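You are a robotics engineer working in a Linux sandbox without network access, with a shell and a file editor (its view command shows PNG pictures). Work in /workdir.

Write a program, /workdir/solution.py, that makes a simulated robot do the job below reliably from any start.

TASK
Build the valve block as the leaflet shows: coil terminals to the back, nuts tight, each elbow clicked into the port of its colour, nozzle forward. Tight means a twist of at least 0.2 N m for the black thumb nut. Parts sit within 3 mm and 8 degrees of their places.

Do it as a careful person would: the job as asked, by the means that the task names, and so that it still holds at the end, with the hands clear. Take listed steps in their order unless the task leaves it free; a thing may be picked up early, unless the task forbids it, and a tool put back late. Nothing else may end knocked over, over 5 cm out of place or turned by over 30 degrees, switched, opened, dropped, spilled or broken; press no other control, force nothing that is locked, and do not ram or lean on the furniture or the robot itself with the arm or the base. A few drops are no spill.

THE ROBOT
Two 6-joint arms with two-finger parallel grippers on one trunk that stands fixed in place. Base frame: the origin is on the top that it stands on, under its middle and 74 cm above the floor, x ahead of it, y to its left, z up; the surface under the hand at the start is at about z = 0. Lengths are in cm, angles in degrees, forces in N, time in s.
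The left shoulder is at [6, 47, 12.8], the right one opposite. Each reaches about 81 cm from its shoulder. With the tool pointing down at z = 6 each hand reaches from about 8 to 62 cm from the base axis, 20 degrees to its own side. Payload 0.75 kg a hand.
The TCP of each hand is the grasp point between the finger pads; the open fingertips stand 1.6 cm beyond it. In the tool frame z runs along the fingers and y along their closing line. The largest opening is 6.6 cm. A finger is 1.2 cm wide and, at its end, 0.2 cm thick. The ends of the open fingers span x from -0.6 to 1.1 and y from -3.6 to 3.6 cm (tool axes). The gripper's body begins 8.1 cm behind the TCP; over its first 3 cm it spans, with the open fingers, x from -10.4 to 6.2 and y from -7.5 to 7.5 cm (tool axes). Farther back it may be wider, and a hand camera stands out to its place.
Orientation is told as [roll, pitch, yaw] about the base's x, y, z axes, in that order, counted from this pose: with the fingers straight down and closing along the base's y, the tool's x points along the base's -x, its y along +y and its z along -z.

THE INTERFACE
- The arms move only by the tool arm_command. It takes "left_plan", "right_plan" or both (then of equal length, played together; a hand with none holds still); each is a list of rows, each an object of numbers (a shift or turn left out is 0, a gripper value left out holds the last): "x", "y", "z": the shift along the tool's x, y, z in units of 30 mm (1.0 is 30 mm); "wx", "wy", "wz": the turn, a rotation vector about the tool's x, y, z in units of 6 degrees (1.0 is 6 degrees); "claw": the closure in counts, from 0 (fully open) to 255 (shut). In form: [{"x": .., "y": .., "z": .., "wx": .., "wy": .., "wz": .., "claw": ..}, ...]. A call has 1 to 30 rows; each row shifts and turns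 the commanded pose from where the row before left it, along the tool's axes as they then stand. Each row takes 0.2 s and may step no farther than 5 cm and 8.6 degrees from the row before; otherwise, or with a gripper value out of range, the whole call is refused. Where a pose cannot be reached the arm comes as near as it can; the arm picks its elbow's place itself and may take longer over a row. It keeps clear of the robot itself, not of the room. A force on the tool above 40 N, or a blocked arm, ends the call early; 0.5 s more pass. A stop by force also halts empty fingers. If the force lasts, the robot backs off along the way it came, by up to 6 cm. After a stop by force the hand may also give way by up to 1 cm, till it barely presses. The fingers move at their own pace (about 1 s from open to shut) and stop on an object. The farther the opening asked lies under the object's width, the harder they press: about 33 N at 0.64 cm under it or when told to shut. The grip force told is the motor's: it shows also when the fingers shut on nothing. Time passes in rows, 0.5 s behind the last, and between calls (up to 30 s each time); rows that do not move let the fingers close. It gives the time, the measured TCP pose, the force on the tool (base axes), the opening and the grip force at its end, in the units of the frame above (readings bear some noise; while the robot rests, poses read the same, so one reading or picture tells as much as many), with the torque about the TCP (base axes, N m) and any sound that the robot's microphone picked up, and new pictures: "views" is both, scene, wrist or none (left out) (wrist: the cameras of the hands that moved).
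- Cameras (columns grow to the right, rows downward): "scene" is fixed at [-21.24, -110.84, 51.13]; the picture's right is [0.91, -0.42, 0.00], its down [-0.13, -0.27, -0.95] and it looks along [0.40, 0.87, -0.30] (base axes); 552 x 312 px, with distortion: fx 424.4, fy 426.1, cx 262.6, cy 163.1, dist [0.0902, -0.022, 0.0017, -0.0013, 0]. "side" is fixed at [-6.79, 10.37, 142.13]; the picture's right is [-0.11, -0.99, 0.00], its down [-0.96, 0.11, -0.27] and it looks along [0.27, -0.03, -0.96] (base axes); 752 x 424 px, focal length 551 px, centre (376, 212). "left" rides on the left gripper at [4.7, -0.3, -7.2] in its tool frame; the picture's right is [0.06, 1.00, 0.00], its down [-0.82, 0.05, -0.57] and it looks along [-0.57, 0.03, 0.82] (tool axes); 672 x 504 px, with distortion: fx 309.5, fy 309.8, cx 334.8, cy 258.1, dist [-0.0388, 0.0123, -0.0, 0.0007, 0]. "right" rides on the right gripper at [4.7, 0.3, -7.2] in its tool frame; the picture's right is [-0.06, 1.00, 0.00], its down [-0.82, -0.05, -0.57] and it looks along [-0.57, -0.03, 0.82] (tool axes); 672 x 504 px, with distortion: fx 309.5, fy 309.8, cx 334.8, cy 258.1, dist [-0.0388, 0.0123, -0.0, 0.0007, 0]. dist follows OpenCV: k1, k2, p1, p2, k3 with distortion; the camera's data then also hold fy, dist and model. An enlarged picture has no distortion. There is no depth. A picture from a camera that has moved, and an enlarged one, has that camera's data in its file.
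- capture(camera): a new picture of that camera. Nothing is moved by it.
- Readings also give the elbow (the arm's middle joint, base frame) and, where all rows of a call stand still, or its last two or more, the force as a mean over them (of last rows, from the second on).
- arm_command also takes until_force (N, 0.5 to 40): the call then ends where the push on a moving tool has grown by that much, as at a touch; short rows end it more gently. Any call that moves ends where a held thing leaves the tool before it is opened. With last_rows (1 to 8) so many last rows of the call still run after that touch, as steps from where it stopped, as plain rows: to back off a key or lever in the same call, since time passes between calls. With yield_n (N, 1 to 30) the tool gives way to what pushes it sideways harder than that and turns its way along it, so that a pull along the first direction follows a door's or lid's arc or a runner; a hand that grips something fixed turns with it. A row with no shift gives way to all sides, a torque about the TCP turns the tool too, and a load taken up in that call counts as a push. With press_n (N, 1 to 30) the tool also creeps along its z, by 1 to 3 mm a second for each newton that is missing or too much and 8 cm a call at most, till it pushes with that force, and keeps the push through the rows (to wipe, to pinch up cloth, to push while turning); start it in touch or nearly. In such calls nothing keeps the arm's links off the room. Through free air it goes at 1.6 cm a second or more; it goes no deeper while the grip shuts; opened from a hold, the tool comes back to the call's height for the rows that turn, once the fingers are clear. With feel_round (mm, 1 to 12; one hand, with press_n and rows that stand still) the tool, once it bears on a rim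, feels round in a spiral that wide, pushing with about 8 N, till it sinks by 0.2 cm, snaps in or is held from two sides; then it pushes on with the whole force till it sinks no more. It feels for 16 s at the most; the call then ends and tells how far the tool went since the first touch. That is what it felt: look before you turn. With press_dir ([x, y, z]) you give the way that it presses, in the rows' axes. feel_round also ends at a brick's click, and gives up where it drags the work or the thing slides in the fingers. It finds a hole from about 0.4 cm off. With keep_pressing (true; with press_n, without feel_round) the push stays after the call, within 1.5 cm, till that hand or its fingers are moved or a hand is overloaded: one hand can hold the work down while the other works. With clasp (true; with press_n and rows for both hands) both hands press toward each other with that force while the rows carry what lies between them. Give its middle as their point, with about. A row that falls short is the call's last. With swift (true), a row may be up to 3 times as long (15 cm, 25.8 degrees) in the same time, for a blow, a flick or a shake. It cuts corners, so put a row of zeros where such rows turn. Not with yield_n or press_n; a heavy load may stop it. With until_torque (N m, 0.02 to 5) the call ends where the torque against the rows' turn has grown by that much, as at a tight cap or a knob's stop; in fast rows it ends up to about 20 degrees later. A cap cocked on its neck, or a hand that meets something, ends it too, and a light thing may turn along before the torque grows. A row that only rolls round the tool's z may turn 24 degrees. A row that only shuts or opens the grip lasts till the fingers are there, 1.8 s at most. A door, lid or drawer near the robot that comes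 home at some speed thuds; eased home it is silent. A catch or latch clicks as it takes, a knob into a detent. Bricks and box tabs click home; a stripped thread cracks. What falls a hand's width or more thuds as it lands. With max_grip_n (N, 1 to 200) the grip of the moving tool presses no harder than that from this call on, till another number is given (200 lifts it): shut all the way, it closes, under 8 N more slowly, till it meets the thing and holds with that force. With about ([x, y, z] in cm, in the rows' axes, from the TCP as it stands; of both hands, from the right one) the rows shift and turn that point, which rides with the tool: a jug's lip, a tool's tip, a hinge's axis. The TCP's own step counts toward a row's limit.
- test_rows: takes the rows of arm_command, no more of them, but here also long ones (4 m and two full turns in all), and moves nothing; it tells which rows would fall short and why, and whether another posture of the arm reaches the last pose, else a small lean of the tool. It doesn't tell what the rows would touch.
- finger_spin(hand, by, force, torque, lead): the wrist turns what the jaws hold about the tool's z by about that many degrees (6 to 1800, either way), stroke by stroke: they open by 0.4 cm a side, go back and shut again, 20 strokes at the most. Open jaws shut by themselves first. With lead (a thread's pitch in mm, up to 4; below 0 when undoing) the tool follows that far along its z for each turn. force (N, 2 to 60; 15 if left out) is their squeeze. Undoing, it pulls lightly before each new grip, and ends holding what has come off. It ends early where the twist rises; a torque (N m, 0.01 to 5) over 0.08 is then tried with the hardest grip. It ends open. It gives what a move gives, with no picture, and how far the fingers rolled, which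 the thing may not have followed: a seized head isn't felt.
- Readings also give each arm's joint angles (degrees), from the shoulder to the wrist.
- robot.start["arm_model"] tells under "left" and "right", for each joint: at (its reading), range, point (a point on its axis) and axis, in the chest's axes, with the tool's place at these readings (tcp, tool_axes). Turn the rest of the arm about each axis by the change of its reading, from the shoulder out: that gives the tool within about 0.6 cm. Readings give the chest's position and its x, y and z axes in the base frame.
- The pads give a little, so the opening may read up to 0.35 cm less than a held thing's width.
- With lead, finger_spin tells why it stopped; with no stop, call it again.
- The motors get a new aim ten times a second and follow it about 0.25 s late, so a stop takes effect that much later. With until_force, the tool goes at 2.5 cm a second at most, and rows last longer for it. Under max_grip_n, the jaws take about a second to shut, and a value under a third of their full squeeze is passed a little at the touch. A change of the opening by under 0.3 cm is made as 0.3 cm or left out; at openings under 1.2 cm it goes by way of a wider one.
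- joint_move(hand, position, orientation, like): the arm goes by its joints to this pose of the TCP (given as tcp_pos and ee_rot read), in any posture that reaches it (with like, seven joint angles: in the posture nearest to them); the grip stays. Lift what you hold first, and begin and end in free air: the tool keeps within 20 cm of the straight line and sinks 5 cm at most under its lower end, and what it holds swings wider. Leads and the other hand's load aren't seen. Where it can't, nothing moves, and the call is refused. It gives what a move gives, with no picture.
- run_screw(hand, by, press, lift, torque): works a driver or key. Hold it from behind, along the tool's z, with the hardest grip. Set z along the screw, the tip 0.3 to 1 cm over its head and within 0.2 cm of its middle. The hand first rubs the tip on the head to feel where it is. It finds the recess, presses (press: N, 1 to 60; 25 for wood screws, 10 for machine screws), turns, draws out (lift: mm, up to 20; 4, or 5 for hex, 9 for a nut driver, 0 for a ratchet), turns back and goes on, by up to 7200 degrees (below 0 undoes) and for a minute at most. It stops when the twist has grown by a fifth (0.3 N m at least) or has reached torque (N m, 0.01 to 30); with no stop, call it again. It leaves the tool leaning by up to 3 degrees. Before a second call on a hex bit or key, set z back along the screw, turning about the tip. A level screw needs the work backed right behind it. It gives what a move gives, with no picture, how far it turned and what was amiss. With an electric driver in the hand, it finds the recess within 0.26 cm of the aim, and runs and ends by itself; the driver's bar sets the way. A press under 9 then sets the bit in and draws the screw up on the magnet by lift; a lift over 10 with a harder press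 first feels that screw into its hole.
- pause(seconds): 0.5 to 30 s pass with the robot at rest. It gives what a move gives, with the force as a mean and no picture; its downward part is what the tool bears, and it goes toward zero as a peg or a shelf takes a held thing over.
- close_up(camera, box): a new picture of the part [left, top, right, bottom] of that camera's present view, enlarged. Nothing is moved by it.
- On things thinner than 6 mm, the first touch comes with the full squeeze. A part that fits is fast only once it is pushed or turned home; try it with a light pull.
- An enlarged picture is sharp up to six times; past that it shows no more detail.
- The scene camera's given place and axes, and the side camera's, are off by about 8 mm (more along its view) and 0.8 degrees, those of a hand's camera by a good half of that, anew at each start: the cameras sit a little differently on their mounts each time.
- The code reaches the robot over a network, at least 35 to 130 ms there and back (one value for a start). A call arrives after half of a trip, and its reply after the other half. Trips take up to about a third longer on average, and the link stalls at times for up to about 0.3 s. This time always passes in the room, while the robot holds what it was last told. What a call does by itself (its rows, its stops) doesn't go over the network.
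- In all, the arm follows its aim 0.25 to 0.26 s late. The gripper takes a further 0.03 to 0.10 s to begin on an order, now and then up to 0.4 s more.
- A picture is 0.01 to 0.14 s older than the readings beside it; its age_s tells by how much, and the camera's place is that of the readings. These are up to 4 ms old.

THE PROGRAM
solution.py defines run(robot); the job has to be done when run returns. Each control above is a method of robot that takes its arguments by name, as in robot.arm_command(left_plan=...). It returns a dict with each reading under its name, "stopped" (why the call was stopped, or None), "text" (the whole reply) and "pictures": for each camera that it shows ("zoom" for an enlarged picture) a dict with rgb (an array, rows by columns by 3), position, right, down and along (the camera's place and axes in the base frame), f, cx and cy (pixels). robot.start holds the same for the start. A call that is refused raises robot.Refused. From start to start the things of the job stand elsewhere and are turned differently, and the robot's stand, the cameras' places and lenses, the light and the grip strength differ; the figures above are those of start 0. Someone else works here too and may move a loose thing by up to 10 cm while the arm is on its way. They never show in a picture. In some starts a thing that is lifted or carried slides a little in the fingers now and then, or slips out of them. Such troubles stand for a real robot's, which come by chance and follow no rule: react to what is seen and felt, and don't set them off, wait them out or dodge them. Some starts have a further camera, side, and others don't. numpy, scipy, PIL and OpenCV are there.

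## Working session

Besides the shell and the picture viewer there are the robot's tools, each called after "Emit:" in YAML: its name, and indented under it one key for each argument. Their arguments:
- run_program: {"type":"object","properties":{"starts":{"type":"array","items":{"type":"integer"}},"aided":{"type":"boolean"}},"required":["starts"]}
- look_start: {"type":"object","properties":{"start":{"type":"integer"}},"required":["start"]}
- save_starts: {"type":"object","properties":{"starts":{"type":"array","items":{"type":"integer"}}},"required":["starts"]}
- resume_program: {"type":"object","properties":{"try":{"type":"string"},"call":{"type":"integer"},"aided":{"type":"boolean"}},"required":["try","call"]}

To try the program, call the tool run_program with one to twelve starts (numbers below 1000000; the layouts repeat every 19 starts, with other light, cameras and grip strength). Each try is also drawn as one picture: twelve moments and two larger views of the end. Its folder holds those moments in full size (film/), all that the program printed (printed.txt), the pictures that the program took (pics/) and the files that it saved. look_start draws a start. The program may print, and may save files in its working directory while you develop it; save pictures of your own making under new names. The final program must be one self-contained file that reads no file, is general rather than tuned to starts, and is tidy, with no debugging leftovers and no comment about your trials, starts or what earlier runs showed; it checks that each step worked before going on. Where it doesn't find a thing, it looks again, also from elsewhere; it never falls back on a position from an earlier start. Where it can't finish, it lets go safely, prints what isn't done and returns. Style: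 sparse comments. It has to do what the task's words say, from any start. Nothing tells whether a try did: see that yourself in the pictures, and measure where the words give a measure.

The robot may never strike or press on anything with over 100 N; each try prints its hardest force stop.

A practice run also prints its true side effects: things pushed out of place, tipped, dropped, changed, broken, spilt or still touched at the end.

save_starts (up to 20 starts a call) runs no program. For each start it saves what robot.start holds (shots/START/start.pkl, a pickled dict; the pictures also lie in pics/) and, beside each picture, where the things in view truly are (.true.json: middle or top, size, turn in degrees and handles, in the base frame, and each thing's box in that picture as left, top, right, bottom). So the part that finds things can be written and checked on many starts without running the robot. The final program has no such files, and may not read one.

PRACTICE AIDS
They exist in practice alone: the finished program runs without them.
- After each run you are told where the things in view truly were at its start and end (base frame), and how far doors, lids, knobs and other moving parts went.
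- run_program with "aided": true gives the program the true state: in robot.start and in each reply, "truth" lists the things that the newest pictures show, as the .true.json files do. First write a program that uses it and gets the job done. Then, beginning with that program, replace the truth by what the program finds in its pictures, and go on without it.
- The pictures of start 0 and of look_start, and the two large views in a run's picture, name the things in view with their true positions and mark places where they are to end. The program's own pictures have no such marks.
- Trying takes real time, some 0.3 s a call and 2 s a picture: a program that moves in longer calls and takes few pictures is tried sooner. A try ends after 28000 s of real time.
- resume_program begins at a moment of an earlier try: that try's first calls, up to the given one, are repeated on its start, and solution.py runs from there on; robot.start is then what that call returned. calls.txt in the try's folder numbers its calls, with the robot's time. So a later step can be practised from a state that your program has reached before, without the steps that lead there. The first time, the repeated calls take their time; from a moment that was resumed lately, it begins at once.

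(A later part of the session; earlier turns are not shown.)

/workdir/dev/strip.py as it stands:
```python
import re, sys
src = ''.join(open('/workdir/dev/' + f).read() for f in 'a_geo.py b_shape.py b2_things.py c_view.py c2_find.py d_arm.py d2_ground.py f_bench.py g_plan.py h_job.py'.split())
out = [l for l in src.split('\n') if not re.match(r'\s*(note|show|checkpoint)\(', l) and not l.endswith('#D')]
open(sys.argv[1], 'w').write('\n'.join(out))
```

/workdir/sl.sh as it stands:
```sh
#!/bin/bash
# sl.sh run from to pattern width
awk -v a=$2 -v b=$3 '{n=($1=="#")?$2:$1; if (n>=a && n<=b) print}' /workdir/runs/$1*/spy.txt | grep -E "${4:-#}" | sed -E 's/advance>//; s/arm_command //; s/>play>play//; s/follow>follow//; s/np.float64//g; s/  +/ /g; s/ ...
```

```bash
cd /workdir; ./sl.sh 062_start69 352 385 '.' 170 | sed 's/build>fit_all>attempt>//' | grep -v test_rows; ./sl.sh 062_start66 100 135 '#' 330;  ./sl.sh 062_start64 545 580 '#' 330; ./sl.sh 062_start70 392 415 '#' 250
```

```text
353 534.8 pick>travel> {'left_plan': 30} [48.72, 9.26, 15.87] [-1.9, -8.9, -63.6] [-8.6, 7.6, -3.0] 3.2 
354 538.9 pick>travel> {'left_plan': 17} [49.62, 8.38, 4.82] [6.6, -3.6, -94.9] [0.8, -0.5, 3.0] 3.2 
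 # 354 pick left cost 18.7 tilt 8.39 width 2.2 3.2 True False
355 None pick>look>look capture {'camera': 'left'} 
 # 355 hover 0.8 [-0.02 0.01 -0.03 0.17 -0.7 -0.01 0. ]
356 540.4 pick>move> {'left_plan': 3} [49.49, 8.15, 3.29] [7.0, -3.5, -94.9] [2.6, -0.5, 1.2] 3.2 
357 541.4 pick>settle {'left_plan': 2} [49.6, 8.33, 3.03] [7.4, -3.1, -94.9] [-1.5, 2.3, -0.2] 3.2 
358 542.5 pick>settle {'left_plan': 2} [49.57, 8.45, 3.04] [7.3, -2.7, -95.0] [-0.5, 1.0, -0.2] 3.2 
359 543.5 pick>settle {'left_plan': 2} [49.6, 8.34, 3.24] [7.3, -3.0, -94.5] [-4.5, 2.6, -1.7] 3.2 
360 545.1 pick>move> {'left_plan': 5} [49.85, 7.93, 2.16] [7.4, -3.6, -95.3] [-7.5, 6.1, 2.6] 3.2 
361 546.2 pick>settle {'left_plan': 2} [49.87, 7.95, 2.16] [7.5, -3.5, -95.1] [1.2, -0.6, 11.2] 3.2 
362 547.2 pick>settle {'left_plan': 2} [49.97, 7.99, 2.28] [8.3, -3.9, -94.6] [0.4, 0.2, 12.5] 3.2 
363 548.4 pick>push {'left_plan': 3} [50.0, 8.0, 2.3] [8.5, -3.7, -94.5] [-1.9, 0.5, 5.5] 3.2 
364 549.6 pick>grip {'left_plan': 1} [50.13, 7.74, 2.51] [9.2, -4.1, -94.6] [-2.4, 1.0, 0.7] 0.0 
 # 364 gripped [-0.17 0.2 -0.56 -1.47 -0.42 -0.39] 0.0 2.2 [-2.4 1. 0.7]
365 550.9 pick>grip {'left_plan': 1} [50.27, 7.8, 2.54] [9.5, -4.0, -94.6] [-2.9, 1.6, 0.0] 3.2 
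366 552.5 pick>move> {'left_plan': 5} [49.34, 8.38, 3.94] [7.7, -2.8, -94.5] [2.8, -3.5, -1.4] 3.2 
 # 366 TROUBLE the fingers did not get the bar
 # 366 === checkpoint bar
368 556.6 next_part>inspect>view>travel> {'left_plan': 16} [47.65, 5.78, 9.99] [13.6, 16.7, -122.8] [1.1, -2.0, 2.5] 6.6 
369 None next_part>inspect>view>look>look capture {'camera': 'left'} 
370 None next_part>inspect>look>look close_up {'camera': 'left'} 
 # 370 inspect bar [51.2 5.12 0.45] 0.86/0.74/0.0 0.83/0.75/0.0 0.19/0.08/0.0 0.18/0.15/0.0 0.15/0.13/0.0 [ 0.05 -0.09 0.03 0.43 -0.46 0.9 -0. ]
372 567.6 pick>travel> {'left_plan': 16} [50.39, 5.89, 4.79] [12.1, -7.6, -94.8] [2.0, -1.1, 2.2] 3.2 
 # 372 pick left cost 21.82 tilt 15.64 width 2.2 3.2 True False
373 None pick>look>look capture {'camera': 'left'} 
 # 373 hover 0.81 [ 0.01 0.01 0.01 -0.02 -0.55 -0.06 -0. ]
374 569.2 pick>move> {'left_plan': 3} [50.4, 5.47, 3.18] [12.6, -7.5, -95.5] [-5.8, 5.9, 0.4] 3.2 
375 570.3 pick>settle {'left_plan': 2} [50.74, 5.45, 3.45] [13.4, -7.4, -95.0] [-1.1, 2.4, -0.4] 3.2 
376 571.5 pick>settle {'left_plan': 2} [50.77, 5.41, 3.77] [13.4, -7.3, -95.3] [-6.2, 3.7, -0.7] 3.2 
377 573.1 pick>move> {'left_plan': 5} [51.2, 4.91, 2.18] [13.2, -8.3, -95.6] [-6.7, 5.5, -0.2] 3.2 
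378 574.1 pick>settle {'left_plan': 2} [51.33, 5.11, 2.08] [13.5, -7.7, -95.3] [1.2, -1.7, 1.4] 3.2 
379 575.1 pick>settle {'left_plan': 2} [51.31, 5.15, 2.0] [13.4, -7.8, -95.6] [5.4, -4.2, 6.1] 3.2 
380 576.2 pick>grip {'left_plan': 1} [51.15, 5.08, 1.94] [13.2, -7.8, -95.7] [0.8, 0.0, 2.4] 2.24 
 # 380 gripped [ 0.01 0.13 -0.08 -0.53 -0.14 0.04] 2.24 2.2 [0.8 0. 2.4]
381 579.0 lift>move> {'left_plan': 5, 'until_force': 20} [50.92, 5.24, 3.69] [12.2, -6.9, -95.7] [0.5, 0.1, -4.0] 2.21 
382 None sight_load>look>look capture {'camera': 'left'} 
 # 382 in hand 0.83 [-0.01 0.04 -0.11 -3.21 -0.46 -0.14 -0. ]
384 584.8 put>travel> {'left_plan': 23} [26.27, 6.18, 4.08] [10.9, -8.5, -93.6] [0.5, 0.3, 0.4] 2.21 
 # 384 put stop [26. 6. 0.] 0.0 4
385 None put>sight_load>look>look capture {'camera': 'left'} 
 # 385 in hand 0.79 [-0.01 0.01 0.04 0.51 -0.05 -0.14 0. ]
 # 101 put final [27.25 -3.04 4.4 ] 1.3 0.0
 # 102 in hand 0.66 [ 0.01 -0.02 0.04 0.09 1.25 0.14 0.01]
 # 103 target 0.87 301 [-0.11 -0.07 0.06 0.16 0.08 -0.15 -0. ]
 # 120 STUCK 0: 0.4 1.7 0.33 -2.6 F-0; 0: 1.5 -4.1 0.04 -3.5 F1; 0: 0.4 -4.1 -0.05 -5.3 F5; 1: -0.3 -1.8 0.23 -5.7 F13; 2: -0.4 -2.6 0.11 -5.7 F10; 3: -0.4 -2.8 -0.08 -6.0 F9; 4: -1.0 -1.3 0.02 -5.9 F12; 5: -1.1 -1.2 -0.03 -6.1 F14; 6: -0.9 -0.6 0.03 -6.2 F13;
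 # 123 in hand 0.73 [-0.08 0.02 0.06 -0.29 0.74 -0.13 0.06]
 # 125 in hand 0.72 [-0.04 -0. 0.07 0.24 -0.42 0.2 0.05]
 # 126 target 0.83 319 [-0.11 -0.09 0.06 0.18 0.02 -0.14 -0. ]
 # 133 INSERTED 0: -0.7 0.4 -0.28 -0.8 F1; 0: -0.1 0.1 0.21 -8.2 F0; 0: 1.0 -0.7 -0.00 -10.4 F10; 0: 1.0 0.4 0.11 -17.2 F1; -0.42
 # 546 in hand 0.99 [ 0.03 0.01 -0.02 -0.05 0.07 -0.11 -0. ]
 # 549 put stop [ 37.42 -29.58 1.92] 1.3 2
 # 550 in hand 0.97 [ 0.01 -0. -0.02 -0.03 -0.01 0.05 -0. ]
 # 551 target 0.97 298 [-0.05 -0.03 0.04 0.41 -0.2 -0.22 -0. ]
 # 566 STUCK 0: 0.2 1.2 0.14 1.2 F5; 1: 0.8 1.9 -0.01 1.1 F7; 2: 0.7 2.1 0.02 1.0 F8; 3: 0.7 2.1 -0.19 1.1 F8; 4: -0.1 1.0 0.15 0.9 F8; 5: -0.4 0.9 0.07 0.9 F7; 6: -0.2 0.7 0.02 0.8 F8;
 # 569 in hand 0.96 [-0. 0. -0.01 0.07 -0.2 -0.13 -0. ]
 # 571 in hand 0.97 [ 0. -0. -0. 0.05 0. 0.05 0. ]
 # 572 target 0.96 304 [-0.05 -0.02 0.07 0.38 -0.2 -0.22 -0. ]
 # 579 INSERTED 0: 0.3 -0.5 -0.07 1.0 F-0; 0: 0.1 -1.5 -0.08 -1.1 F2; 0: -0.0 -1.5 -0.12 -3.7 F-1; 0: 0.3 0.0 -0.02 -8.8 F0; 0: 0.1 -0.2 -0.17 -13.2 F3; -0.02
 # 392 pick right cost 6.11 tilt 9.59 width 2.6 4.4 True True
 # 393 hover 0.42 [-0.03 -0.03 -0.01 -0.01 -0.09 -0.22 0. ]
 # 398 gripped [ 0.04 0.03 0.13 0.09 0.42 -0.11] 2.64 2.6 [-6.5 -4.8 1.6]
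 # 400 slid? 0.37 0.51 [ 0.19 0. -0.27 0.11 -10.71 0.51]
 # 400 in hand 0.51 [ 0.19 0. -0.27 0.09 -5.71 0.51 -0.03]
 # 403 put stop [26. -6. 0.] 0.0 4
 # 404 slid? 0.42 0.48 [ 0.03 -0. -0.09 -1.29 12.16 0.74]
 # 404 in hand 0.49 [ 0.03 0. -0.03 -0.82 4.56 0.57 -0. ]
 # 406 put stop [30. 0. 0.6] 0.0 4
 # 407 in hand 0.58 [ 0.01 0. -0.02 -0.25 -0.07 0.7 -0. ]
 # 410 released 4.02 [-3.4 -8.3 -1.2]
 # 411 left nut 0.66 [-0.17 -0.82] [-0.04 -0.17 -0.17 -0.62 0.34 -0.82 -0.01] [0.66]
 # 411 === checkpoint nut
 # 415 pick left cost 0.72 tilt 0.0 width 2.6 4.4 True True
```

```bash
cd /workdir/dev; ls; python3 strip.py /workdir/solution.py; diff /workdir/solution.py bak/solution_062.py && echo same; wc /workdir/solution.py; grep -nE "note\(|show\(|checkpoint|pickle|truth|#D|open\(" /workdir/solution.py; awk 'length>120' /workdir/solution.py | wc -l
```

```text
a_geo.py
b2_things.py
b_shape.py
ba1.pkl
ba1.py
ba2.pkl
ba2.py
ba3.py
bak
bak2
bak3
c2_find.py
c3_stray.py
c_view.py
cal.pkl
cal1.py
d2_ground.py
d_arm.py
dbg.py
dims.py
dims2.py
e1.py
e2.py
e3.py
e4.py
e_data.py
e_probe.py
ed.py
f_bench.py
found.pkl
found0.pkl
found1.pkl
found10.pkl
found11.pkl
found12.pkl
found13.pkl
found14.pkl
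found15.pkl
found16.pkl
found17.pkl
found18.pkl
found2.pkl
found3.pkl
found4.pkl
found5.pkl
found6.pkl
found7.pkl
found8.pkl
found9.pkl
g_plan.py
h_job.py
kin.py
mk.sh
off.py
opt.json
sight.pkl
spy.py
strip.py
t1.py
t10.py
t11.py
t12.py
t13.py
t14.py
t15.py
t16.py
t17.py
t18.py
t19.py
t2.py
t20.py
t21.py
t22.py
t23.py
t24.py
t25.py
t26.py
t27.py
t28.py
t29.py
t3.py
t30.py
t31.py
t32.py
t33.py
t34.py
t35.py
t36.py
t37.py
t38.py
t39.py
t4.py
t40.py
t41.py
t42.py
t43.py
t44.py
t45.py
t46.py
t5.py
t6.py
t7.py
t8.py
t9.py
tv.py
vis0.py
x1.py
x10.py
x11.py
x2.py
x3.py
x4.py
x5.py
x6.py
x7.py
x8.py
x9.py
same
 1790 11227 91505 /workdir/solution.py
0
```

```bash
cd /workdir; sed -n 1,520p solution.py
```

```text
"""Builds the air valve block with the two wrist cameras. Lengths are in cm, angles in degrees."""
import itertools
import re

import cv2
import numpy as np
from scipy.optimize import least_squares, lsq_linear
from scipy.spatial import ConvexHull
from scipy.spatial.transform import Rotation

DOWN = np.diag([-1.0, 1.0, -1.0])


class Trouble(Exception):
    pass


# ---------------------------------------------------------------- geometry

def turn(axis, deg):
    a = np.radians(np.asarray(deg, float))
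    i, j = (axis + 1) % 3, (axis + 2) % 3
    R = np.zeros(a.shape + (3, 3))
    R[..., axis, axis] = 1
    R[..., i, i] = R[..., j, j] = np.cos(a)
    R[..., j, i], R[..., i, j] = np.sin(a), -np.sin(a)
    return R


def rx(deg):
    return turn(0, deg)


def ry(deg):
    return turn(1, deg)


def rz(deg):
    return turn(2, deg)


def rot(vec):
    return cv2.Rodrigues(np.radians(np.asarray(vec, float)))[0]


def rotvec(R):
    return np.degrees(Rotation.from_matrix(R).as_rotvec())


def frame(p=(0, 0, 0), R=np.eye(3)):
    p = np.asarray(p, float)
    T = np.zeros(np.broadcast_shapes(p.shape[:-1], R.shape[:-2]) + (4, 4))
    T[..., :3, :3], T[..., :3, 3], T[..., 3, 3] = R, p, 1
    return T


def inv(T):
    R = np.swapaxes(T[..., :3, :3], -1, -2)
    return frame(-np.einsum('...ij,...j->...i', R, T[..., :3, 3]), R)


def at(T, P):
    return np.asarray(P, float) @ T[:3, :3].T + T[:3, 3]


def twist(d):
    return frame(d[:3], rot(d[3:6]))


def offset(A, B):
    D = inv(A) @ B
    return np.r_[D[:3, 3], rotvec(D[:3, :3])]


def drift(A, B, point):
    """How far a point that rides with the pose shifts in x and y, and how far the pose turns about the upright."""
    return np.r_[(at(B, point) - at(A, point))[:2], rotvec(B[:3, :3] @ A[:3, :3].T)[2]]


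def raised(T, dz):
    return frame((0, 0, dz)) @ T


def heading(v):
    return np.degrees(np.arctan2(v[..., 1], v[..., 0]))


def wrap(deg):
    return (deg + 180) % 360 - 180


def norm(v):
    return np.linalg.norm(v, axis=-1)


def tool(p, yaw=0.0, pitch=0.0, roll=0.0):
    return frame(p, rz(yaw) @ ry(pitch) @ rx(roll) @ DOWN)


def between(A, B, t):
    return frame(A[:3, 3] + t * (B[:3, 3] - A[:3, 3]), A[:3, :3] @ rot(t * offset(A, B)[3:]))


class Chain:
    """Waist, shoulder, elbow and a three-axis wrist."""

    def __init__(self, model, chest):
        pts = np.array(model['point']) + chest
        self.shoulder = pts[1]
        upper = pts[3] - pts[1]
        self.links = norm(upper), norm(pts[5] - pts[3]), norm(model['tcp'] + np.array(chest) - pts[5])
        self.crook = np.degrees(np.arctan2(norm(upper[:2]), upper[2])) - model['at'][1]
        self.limits = np.array(model['range'])[[0, 1, 3, 4, 5, 6]]

    def points(self, q):
        base = rz(q[..., 0])
        fore = base @ ry(q[..., 1] + q[..., 2])
        elbow = self.shoulder + self.links[0] * (base @ ry(q[..., 1] + self.crook))[..., 2]
        return elbow, elbow + self.links[1] * fore[..., 2], fore @ rz(q[..., 3]) @ ry(q[..., 4]) @ rz(q[..., 5])

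    def fk(self, q):
        _, wrist, R = self.points(np.asarray(q, float))
        return frame(wrist + self.links[2] * R[..., 2], R)

    def ik(self, T):
        """Joint angles, and by how much the wrist lies inside the arm's reach."""
        a, b, c = self.links
        w = T[..., :3, 3] - c * T[..., :3, 2] - self.shoulder
        d = np.minimum(norm(w), a + b - 1e-6)
        bend = np.degrees(np.arccos(np.clip((d * d - a * a - b * b) / (2 * a * b), -1, 1)))
        upper = np.degrees(np.arctan2(norm(w[..., :2]), w[..., 2])
                           - np.arccos(np.clip((d * d + a * a - b * b) / (2 * a * d), -1, 1)))
        W = np.swapaxes(rz(heading(w)) @ ry(upper + bend), -1, -2) @ T[..., :3, :3]
        wrist = np.degrees([np.arctan2(W[..., 1, 2], W[..., 0, 2]), np.arccos(np.clip(W[..., 2, 2], -1, 1)),
                            np.arctan2(W[..., 2, 1], -W[..., 2, 0])])
        return np.stack([heading(w), upper - self.crook, bend + self.crook, *wrist], -1), a + b - norm(w)


# ---------------------------------------------------------------- shapes

# How the logarithm of the colour changes on crossing an edge inward.
INK = {name: np.array(v) / max(norm(np.array(v, float)), 1) for name, v in dict(
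    any=(0, 0, 0), dark=(-1, -1, -1), light=(1, 1, 1), grey=(2, -1, 0), orange=(1, 0, -1),
    red=(2, -1, -1), yellow=(1, 1, -2), green=(-1, 2, -1), blue=(-1, -1, 2)).items()}


class Solid:
    """A convex body."""

    def __init__(self, points, ink='any'):
        hull = ConvexHull(points)
        self.points, self.ink = hull.points[hull.vertices], ink
        self.planes = np.unique(hull.equations.round(4), axis=0)

    def hides(self, eye, P, grow, far=1):
        gap = -(self.planes[:, :3] @ eye + self.planes[:, 3] - grow)
        rate = (P - eye) @ self.planes[:, :3].T
        t = gap / np.where(np.abs(rate) < 1e-9, 1e-9, rate)
        return np.where(rate < 0, t, 0).max(1) < np.where(rate >= 0, t, far).min(1).clip(max=far)

    def outline(self, eye):
        rays = self.points - eye
        ahead, across, _ = np.linalg.svd(rays.mean(0)[None])[2]
        flat = np.c_[rays @ across, rays @ np.cross(across, ahead)] / (rays @ ahead)[:, None]
        flat[:, 0] *= np.sign(ahead @ rays[0])
        return self.points[cv2.convexHull((flat * 500).astype(np.float32), returnPoints=False)[:, 0]]


def loop(centre, radius, n=32):
    return centre + np.reshape(radius, (-1, 1)) * rz(np.arange(n) * 360 / n)[..., 0]


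def oblong(x, y, z, cut=0.0):
    corners = [(x[1], y[1] - cut), (x[1] - cut, y[1]), (x[0] + cut, y[1]), (x[0], y[1] - cut),
               (x[0], y[0] + cut), (x[0] + cut, y[0]), (x[1] - cut, y[0]), (x[1], y[0] + cut)]
    return np.c_[corners, np.full(8, z)][::1 if cut else 2]


def lathe(profile, ink='any', T=np.eye(4)):
    return Solid(at(T, np.vstack([loop((0, 0, z), r, 24) for r, z in profile])), ink)


def box(x, y, z, ink='any', cut=0.0, bevel=0.0):
    inner = np.add(x, (bevel, -bevel)), np.add(y, (bevel, -bevel))
    return Solid(np.vstack([oblong(*inner, h, max(cut - bevel, 0)) for h in z]
                           + [oblong(x, y, h, cut) for h in (z[0] + bevel, z[1] - bevel)]), ink)


def along(polygon, step):
    """Points and directions along a closed polygon."""
    side = np.roll(polygon, -1, 0) - polygon
    length = norm(side)
    ends = np.cumsum(length)
    s = np.arange(step / 2, ends[-1], step)
    i = np.searchsorted(ends, s)
    direction = side[i] / length[i, None]
    return polygon[i] + (s - ends[i] + length[i])[:, None] * direction, direction


class Shape:
    """Convex solids, and marks: polygons that run anticlockwise round the normal of their face."""

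    def __init__(self, solids, marks=(), step=0.12):
        self.solids, self.marks, self.step = solids, marks, step

    def edges(self, eye):
        """Points of the outlines and marks that are seen from the eye, their directions and inks."""
        lines = [(solid.outline(eye), solid.ink, solid) for solid in self.solids]
        lines += [(P, ink, None) for P, ink in self.marks if np.cross(P[1] - P[0], P[2] - P[1]) @ (eye - P[0]) > 0]
        out = []
        for polygon, ink, own in lines:
            P, D = along(polygon, self.step)
            seen = np.ones(len(P), bool)
            for solid in self.solids:
                if solid is not own:
                    seen &= ~solid.hides(eye, P, -0.02, 9 if own and solid.ink == ink else 1)
            out.append(np.c_[P, D, np.tile(INK[ink], (len(P), 1))][seen])
        return np.hsplit(np.vstack(out), 3)


# ---------------------------------------------------------------- the things on the bench

TOP, PORT_X, TUBE_X, ROW, STUDS = 3.0, -2.45, 0.856, (6, 2, -2, -6), (9.6, -9.6)
NUT_START, NUT_OPEN = 7.4, 4.4
NUT_GRIP = 7.95  # pads at this height hold the knob all the way down the thread
COLOURS = 'red', 'yellow', 'green', 'blue'
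TIP, WIDE = 1.6, 6.62  # the fingertips' place along the tool, and their widest opening
PAD, BACK = np.array([0.3, 0, TIP - 0.5]), frame((0, 0, -3))


def block_shape(ports):
    solids = [lathe([(0.736, 0), (0.736, 2.64), (0.68, 2.7)], 'yellow', frame((TUBE_X, y, TOP))) for y in ROW]
    for y in STUDS:
        solids += [lathe(profile, 'any', frame((TUBE_X, y, 0)))
                   for profile in ([(0.7, TOP), (0.7, 5.8)], [(0.3, 5.8), (0.3, 8.3), (0.22, 8.4)])]
    marks = [(loop((PORT_X, y, TOP), r), ink) for y, colour in zip(ROW, ports)
             for r, ink in ((1.041, colour), (0.565, 'any'))]
    return Shape(solids, marks, 0.2)


BLOCK_BULK = [box((-5.1, 4), (-13.8, 13.8), (0, 1)), box((-4.8, 3.8), (-12.3, 12.3), (0, 1.9)),
              box((-3.9, 3.2), (-11.7, 11.7), (0, TOP)), box((3, 5.4), (-0.7, 0.7), (0, 2.3))]
RACK_BULK = [box((-1.55, 1.55), (-8.25, 8.25), (0, 1.8)), box((-1.5, 1.5), (-9.9, 9.9), (0, 0.9))]
TENT = [box((z / 2.8 - 0.9, 18.9 - z / 2.8), (-21.2, 21.2), (0, z + 1.5)) for z in np.arange(0, 26, 1.5)]
MAST = [lathe([(r, 0), (r, z)], T=frame((x, 0, 0)))
        for x, r, z in ((0, 4.9, 7.5), (0, 3.3, 12), (-0.7, 2.2, 18), (-3.2, 2.2, 27), (-7.5, 3.5, 60))]
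FEET = [lathe([(r, 0), (r, z)]) for r, z in ((11.5, 2), (8, 10), (5.5, 25))] + [box((-21, -5), (-7, 7), (0, 7))]
POSTS = [box((27, 60), y, (0, 70)) for y in ((54, 90), (-90, -54))]
HOLES = np.array([(0, y, 1.9) for y in (6.6, 2.2, -2.2, -6.6)])


class Grasp:
    """The hand's pose on a part. Some can only drag it; some are not square to its sides and only serve to shift it."""

    def __init__(self, kind, hand, width, cost, lifts=True, square=True):
        self.kind, self.hand, self.width, self.cost, self.lifts, self.square = kind, hand, width, cost, lifts, square

    @property
    def hold(self):
        return inv(self.hand)


class Look:
    """How a part shows in colour when it lies in one of some rests; the last patch is the one to search for."""

    def __init__(self, patches, rests=((rz(0), 0),), turns=range(0, 360, 15), below=0.0):
        self.patches, self.turns = patches, turns
        self.points = np.vstack([P for P, _ in patches])
        middle = (self.points.min(0) + self.points.max(0)) / 2
        self.radius, self.spread = norm(self.points - middle).max(), np.ptp(patches[-1][0], axis=0).max() / 4
        poses = [frame(R=R) @ frame(-middle) for R, _ in rests]
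        self.rests = [(raised(T, -at(T, self.points)[:, 2].min()), odd) for T, (_, odd) in zip(poses, rests)]
        self.height = at(self.rests[0][0], self.points)[:, 2].max() - below


class Kind:
    """A part's shape, its usual and its fallen look, and where it can be pinched."""

    def __init__(self, name, count, shape, looks, pinches=(), folds=1, white=None):
        self.name, self.count, self.shape, self.looks, self.white = name, count, shape, looks, white
        self.points, self.radius = looks[0].points, looks[0].radius
        self.middle = (self.points.min(0) + self.points.max(0)) / 2
        self.skin = np.vstack([self.points, along(self.points, 1)[0]])
        self.twins = frame(R=rz(np.arange(folds) * 360 / folds))
        self.grasps = [Grasp(self, frame(centre, R @ ry(tilt) @ rz(flip)) @ frame(-pad), *rest)
                       for centre, R, pad, *rest in pinches
                       for tilt in (175, 185, *range(0, 360, 10)) for flip in (0, 180)]

    def whiteness(self, view, pose):
        return 0 if self.white is None else view.read(view.rgb, at(pose, self.white)).min(1).mean() / 255


def plunger_kind():
    body = lathe([(0.5, 0.45), (0.5, 2.68), (0.435, 2.75)])
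    tip, top = lathe([(0.34, 0), (0.5, 0.2), (0.5, 0.45)], 'dark'), loop((0, 0, 2.75), 0.435)
    shape = Shape([body, tip], [(top, 'any'), (loop((0, 0, 2.68), 0.5), 'grey')], 0.05)
    upright = Look([(np.vstack([tip.points, body.points]), ''), (top, 'grey light')], turns=[0])
    lying = Look([(tip.points, 'dark'), (body.points, ''), (body.points * (0.6, 0.6, 1), 'grey light')],
                 [(ry(90), 0.1)], below=0.1)
    return Kind('plunger', 4, shape, [upright, lying],
                [((0, 0, 2.15), rz(0), PAD, 1, 0), ((0, 0, 2.15), rz(0), PAD + (0, 0, 0.3), 1, 2)], folds=24)


def coil_kind():
    flanges = [box((-1.4, 1.4), (-1.4, 1.4), z, 'dark', 0.14, 0.05) for z in ((0, 0.2), (2.6, 2.8))]
    body = box((-1.28, 1.28), (-1.28, 1.28), (0.2, 2.6), 'orange', 0.22)
    terminal = box((1.3, 1.9), (-0.8, 0.8), (1.7, 2.7), 'light')
    face = (loop((0, 0, 1.4), 0.795), 'dark'), (oblong((-1.35, 1.35), (-1.35, 1.35), 1.4, 0.1), 'light')
    marks = [(P * (1, s, s) + (0, 0, 1.4), ink) for s in (1, -1) for P, ink in face]
    label = oblong((0.94, 1.84), (-0.75, 0.75), 1.29) @ ry(-90).T
    patches = [(body.points, 'orange red wood dark grey'), (terminal.points, 'light wood yellow')]
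    patches += [(flange.points, 'dark grey orange red') for flange in flanges]
    sides = [(flange.points, 'dark grey') for flange in flanges]
    sides += [patches[1], (label, 'light grey wood'), (body.points, 'orange red')]
    lying = Look(sides, [(R, 0.03) for R in (rx(90), rx(-90), ry(-90), ry(73.6))], below=0.3)
    return Kind('coil', 4, Shape(flanges + [body, terminal], marks + [(label, 'light')]), [Look(patches), lying],
                [((0, 0, 2.3), rz(0), PAD, 2.8, 0), ((0.25, 0, 2.2), rz(90), PAD, 3.3, 4)],
                white=oblong((1.55, 1.75), (-0.5, 0.5), 2.7, 0.05))


def bar_kind():
    body = box((-1.1, 1.1), (-10.8, 10.8), (0, 0.9), 'any', 0.25, 0.04)
    top = oblong((-1.06, 1.06), (-10.76, 10.76), 0.9, 0.25)
    marks = [(loop((0, y, 0.9), 0.355 if y in STUDS else 0.5), 'dark') for y in STUDS + ROW]
    look = Look([(body.points, ''), (top, 'light grey dark')], turns=range(0, 180, 3))
    return Kind('bar', 1, Shape([body], marks + [(top, 'grey')], 0.15), [look],
                [((0, y, 0.65), rz(90), PAD, 2.2, abs(y) / 3, abs(y) < 4) for y in (0, 3, -3, 6, -6, 9, -9)], folds=2)


def nut_kind():
    rim = loop((0, 0, 1.5), 1.385 - 0.13 * np.abs(np.sin(np.arange(96) * np.pi / 12)) ** 1.4, 96)
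    knob, hub = Solid(np.vstack([rim, rim - (0, 0, 1.03)]), 'dark'), loop((0, 0, 0), 0.7)
    look = Look([(np.vstack([knob.points, hub]), ''), (rim, 'dark grey')], turns=(0, 15, 30))
    return Kind('nut', 2, Shape([knob], [(rim, 'grey'), (loop((0, 0, 1.5), 0.355), 'dark')], 0.08), [look],
                [((0, 0, 1.1), rz(22.5), PAD * (0, 0, 1), 2.6, 0)], folds=8)


def elbow_kind(colour):
    nozzle = frame((0, 0, 1.1), ry(-90))
    solids = [box((-0.8, 0.8), (-0.8, 0.8), (0, 1.9), colour, 0.25, 0.25),
              lathe([(0.29, -1.4), (0.4, -1.25), (0.4, 0.1)], colour)]
    solids += [lathe(profile, colour, nozzle) for profile in (
        [(0.32, 0.7), (0.32, 1.4)], [(0.41, 1.3), (0.32, 1.8)], [(0.41, 1.8), (0.275, 2.4)])]
    look = Look([(solid.points, colour) for solid in solids[::-1]],
                [(rx(90), 0), (rx(-90), 0), (ry(90), 0.08), (rx(180), 0.12)], below=0.3)
    return Kind(colour + ' elbow', 1, Shape(solids, step=0.08), [look], [
        ((0, 0, 1), rz(0), PAD, 1.6, 0), ((-0.8, 0, 1.1), rz(90), PAD, 3.2, 0.5), ((0, 0, 0.25), rx(90), PAD, 3.3, 1)])


def rack_shape(pitch, bore, top):
    holes = [(loop((0, k * pitch, top), bore), 'dark') for k in (-1.5, -0.5, 0.5, 1.5)]
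    return Shape([], holes + [(oblong((-1.52, 1.52), (-1.5 * pitch - 1.68, 1.5 * pitch + 1.68), top), 'any')])


PLUNGER, COIL, BAR, NUT = plunger_kind(), coil_kind(), bar_kind(), nut_kind()
ELBOW_RACK, PLUNGER_RACK = rack_shape(4.4, 0.43, 1.8), rack_shape(4.2, 0.56, 1.4)
RACK = Kind('rack', 2, ELBOW_RACK,
            [Look([(RACK_BULK[0].points, ''), (ELBOW_RACK.marks[-1][0], 'wood')], turns=range(0, 180, 5))])
ELBOWS = {colour: elbow_kind(colour) for colour in COLOURS}


def fingers(opening):
    return [Solid(np.vstack([oblong((-0.2, 0.82), (0, 0.16), TIP), oblong((-1.83, 1.74), (0.445, 2.2), -3.05)])
                  * (1, s, 1) + (0, s * opening / 2, 0), 'dark') for s in (1, -1)]


def finger_roots(opening):
    return [Solid(np.vstack([oblong((-1.9, 1.8), (0.4, 2.3), -3), oblong((-2.6, 2.6), (0.5, 5.5), -4.2),
                             oblong((-2.6, 3.4), (0.5, 5.5), -7)]) * (1, s, 1) + (0, s * opening / 2, 0))
            for s in (1, -1)]


def hand_points(opening):
    """Points on the fingers, and on the rest of the hand."""
    half = opening / 2
    tips = [(x, s * (half + y), TIP - d) for s in (1, -1) for d in (0, 0.5, 1, 1.7, 2.6, 3.6, 4.6)
            for x in np.linspace(-0.22 - 0.35 * d, 0.8 + 0.2 * d, 3) for y in (0.1 * d, 0.16 + 0.42 * d)]
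    body = [(x, s * (half + y), -5) for s in (1, -1) for x in (-2.4, 0.4, 3.3) for y in (0.5, 2.2, 4)]
    body += [(x, y, -8.1) for x in (-2.2, 2.2) for y in np.linspace(-7.5, 7.5, 9)]
    body += [(x, y, z) for y in (-2.4, -0.8, 0.8, 2.4) for x, z in (
        (4, -7.3), (5.5, -7.3), (6.3, -8.4), (-5, -10), (-8, -9.8), (-10.6, -9.4), (-11.4, -12.3))]
    return np.array(tips), np.vstack([body] + [loop((0, 0, z), 4.5, 10) for z in (-13, -18, -23)])


# ---------------------------------------------------------------- pictures

# Colours as logarithms of red and of blue over green, once the mat's has been brought to its own.
PALETTE = [('mat', -0.57, -0.25), ('mat', -0.76, -0.29), ('mat', -0.38, -0.16), ('dark', 0, 0), ('dark', -0.08, 0.05),
           ('wood', 0.14, -0.3), ('red', 0.55, -0.05), ('red', 1, -0.1), ('orange', 0.6, -0.75), ('orange', 0.95, -0.7),
           ('yellow', 0.2, -1.35), ('yellow', 0.1, -0.9), ('green', -0.85, -0.48), ('green', -0.58, -0.48),
           ('blue', -0.5, 0.45)]
LABELS = 'unseen', 'mat', 'dark', 'grey', 'light', 'wood', 'orange', *COLOURS


def colour_table():
    grid = np.stack(np.meshgrid(*[np.arange(-2, 2, 0.025)] * 2, indexing='ij'), -1)
    nearest = np.argmin([norm(grid - entry[1:]) for entry in PALETTE], 0)
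    return np.array([LABELS.index(entry[0]) for entry in PALETTE], np.uint8)[nearest]


COLOUR_TABLE = colour_table()
EXACT = cv2.INTER_NEAREST | cv2.WARP_INVERSE_MAP


def among(labels, names):
    return np.isin(np.arange(len(LABELS)), [LABELS.index(name) for name in names.split()])[labels]


class View:
    """An undistorted picture, with the camera's pose and the solids that stand in its way."""

    def __init__(self, picture):
        rgb, self.f, self.centre = picture['rgb'], picture['f'], np.array([picture['cx'], picture['cy']])
        if 'dist' in picture:
            lens = [np.array([[self.f, 0, picture['cx']], [0, fy, picture['cy']], [0, 0, 1]])
                    for fy in (picture['fy'], self.f)]
            rgb = cv2.undistort(rgb, lens[0], np.array(picture['dist']), None, lens[1])
        self.rgb = cv2.GaussianBlur(rgb.astype(np.float32), (0, 0), 0.7)
        self.size, self.pose, self.screens = np.array(rgb.shape[1::-1]), camera_pose(picture), []
        logs = np.log(self.rgb + 6)
        self.chroma = logs[..., ::2] - logs[..., 1:2]

    @property
    def eye(self):
        return self.pose[:3, 3]

    def pixels(self, P):
        P = at(inv(self.pose), P)
        return P[..., :2] / np.maximum(P[..., 2:], 1e-3) * self.f + self.centre

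    def on_plane(self, uv, z):
        uv = (np.asarray(uv, float) - self.centre) / self.f
        ray = np.concatenate([uv, np.ones_like(uv[..., :1])], -1) @ self.pose[:3, :3].T
        return self.eye + ray * ((z - self.eye[2]) / np.minimum(ray[..., 2:], -1e-3))

    def read(self, image, P, *layer):
        u, v = np.moveaxis(np.clip(self.pixels(P) + 0.5, 0, self.size - 1).astype(int), -1, 0)
        return image[(v, u, *layer)]

    def shows(self, P, border=3):
        uv = self.pixels(P)
        seen = ((uv > border) & (uv < self.size - 1 - border)).all(-1)
        for T, solid in self.screens:
            seen[seen] = ~solid.hides(at(inv(T), self.eye), at(inv(T), P[seen]), 0.03)
        return seen

    def ignore(self, P):
        """Leaves out what lies in line with these points."""
        self.screens.append((np.eye(4), Solid(np.vstack([self.eye + k * (P - self.eye) for k in (0.1, 0.2)]))))

    def label(self, screens=()):
        """Names the colour of each pixel; hidden ones and those seen at a glancing angle stay unseen."""
        chroma, green = self.chroma[::4, ::4], self.rgb[::4, ::4, 1]
        mat = (chroma[..., 0] < -0.3) & (np.abs(chroma[..., 1] + 0.24) < 0.2) & (green > 40)
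        cast, light = (np.median(chroma[mat], 0) - PALETTE[0][1:], np.median(green[mat])) if mat.any() else (0, 130)
        i = np.clip((self.chroma - cast + 2) * 40 + 0.5, 0, 159).astype(int)
        self.labels = COLOUR_TABLE[i[..., 0], i[..., 1]]
        self.labels += among(self.labels, 'dark') * np.uint8(np.digitize(self.rgb[..., 1] / light, (0.68, 0.9)))
        u, v = np.meshgrid(*[(np.arange(n, dtype=np.float32) - c) / self.f for n, c in zip(self.size, self.centre)])
        up = self.pose[2]
        self.labels[(u * up[0] + v * up[1] + up[2] > -0.4 * np.sqrt(u * u + v * v + 1)) | ~self.rgb.any(2)] = 0
        self.labels[self.silhouette(self.screens + list(screens))] = 0
        self.labels[[0, -1]] = self.labels[:, [0, -1]] = 0

    def silhouette(self, solids):
        mask = np.zeros(self.labels.shape, np.uint8)
        for T, solid in solids:
            P = at(inv(self.pose) @ T, solid.points)
            front, back = P[P[:, 2] > 0.5], P[P[:, 2] <= 0.5, None]
            if len(front):
                cuts = front + (back - front) * (front[:, 2:] - 0.5) / (front - back)[..., 2:]
                P = np.vstack([front, cuts.reshape(-1, 3)])
                cv2.fillConvexPoly(mask, cv2.convexHull(np.int32(P[:, :2] / P[:, 2:] * self.f + self.centre)), 1)
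        return cv2.dilate(mask, np.ones((5, 5))) > 0

    def homography(self, corner, cell):
        """From a level grid, with x down the rows and y along them, to the picture."""
        lens = np.array([[self.f, 0, self.centre[0]], [0, self.f, self.centre[1]], [0, 0, 1]])
        grid = np.array([[0, cell, corner[0]], [cell, 0, corner[1]], [0, 0, corner[2]], [0, 0, 1]])
        return lens @ inv(self.pose)[:3] @ grid

    def flat(self, corner, cell, size):
        return cv2.warpPerspective(self.labels, self.homography(corner, cell), size[::-1], flags=EXACT)

    def find_edges(self, P, D, ink, reach):
        """For points on an edge: the best step in colour across it, within so many pixels."""
        uv = self.pixels(P)
        t = self.pixels(P + 0.01 * D) - uv
        t /= norm(t)[:, None] + 1e-12
        n = t[:, ::-1] * (-1, 1)
        s = np.arange(-int(reach) - 2, int(reach) + 2.1, 0.5)
        line = (uv[:, None] + s[:, None] * n[:, None]).astype(np.float32)
        colour = sum(cv2.remap(self.rgb, line + np.float32(k * t[:, None]), None, cv2.INTER_LINEAR,
                               borderMode=cv2.BORDER_REPLICATE) for k in (-1, 0, 1)) / 3
        step, s = norm(colour[:, 3:-1] - colour[:, 1:-3]), s[3:-3]
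        change = np.log((colour[:, :-6] + 15) / (colour[:, 6:] + 15))
        match = np.where(ink.any(1)[:, None], np.einsum('nsc,nc->ns', change, ink), norm(change))
        match *= (step[:, 1:-1] >= step[:, :-2]) & (step[:, 1:-1] >= step[:, 2:])
        i, k = np.argmax(match.clip(max=0.6) * np.exp(-(s / reach) ** 2), 1), np.arange(len(P))
        a, b, c = step[k, i], step[k, i + 1], step[k, i + 2]
        shift = s[i] + 0.25 * np.clip((a - c) / (a - 2 * b + c - 1e-9), -1, 1)
        return uv + shift[:, None] * n, n, np.clip((match[k, i] - 0.03) / 0.12, 0, 1)


def camera_pose(picture):
    axes = np.c_[picture['right'], picture['down'], picture['along']]
    return frame(picture['position'], Rotation.from_matrix(axes).as_matrix())


class Fit:
    """A shape's pose drawn onto the edges in pictures. It may move about the pivot by about `spread`.

    A small thing's size in the picture says little about its distance, so a seventh number takes that up."""

    def __init__(self, views, shape, pose, spread, reach, pivot=None):
        pivot = frame(pose[:3, 3]) if pivot is None else pivot
        self.pose, self.score, self.count, self.info, self.moved = pose, 0.0, 0, np.zeros((7, 7)), np.zeros(7)
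        points = at(pose, shape.edges(at(inv(pose), views[0].eye))[0])
        if len(points) < 6:
            return
```

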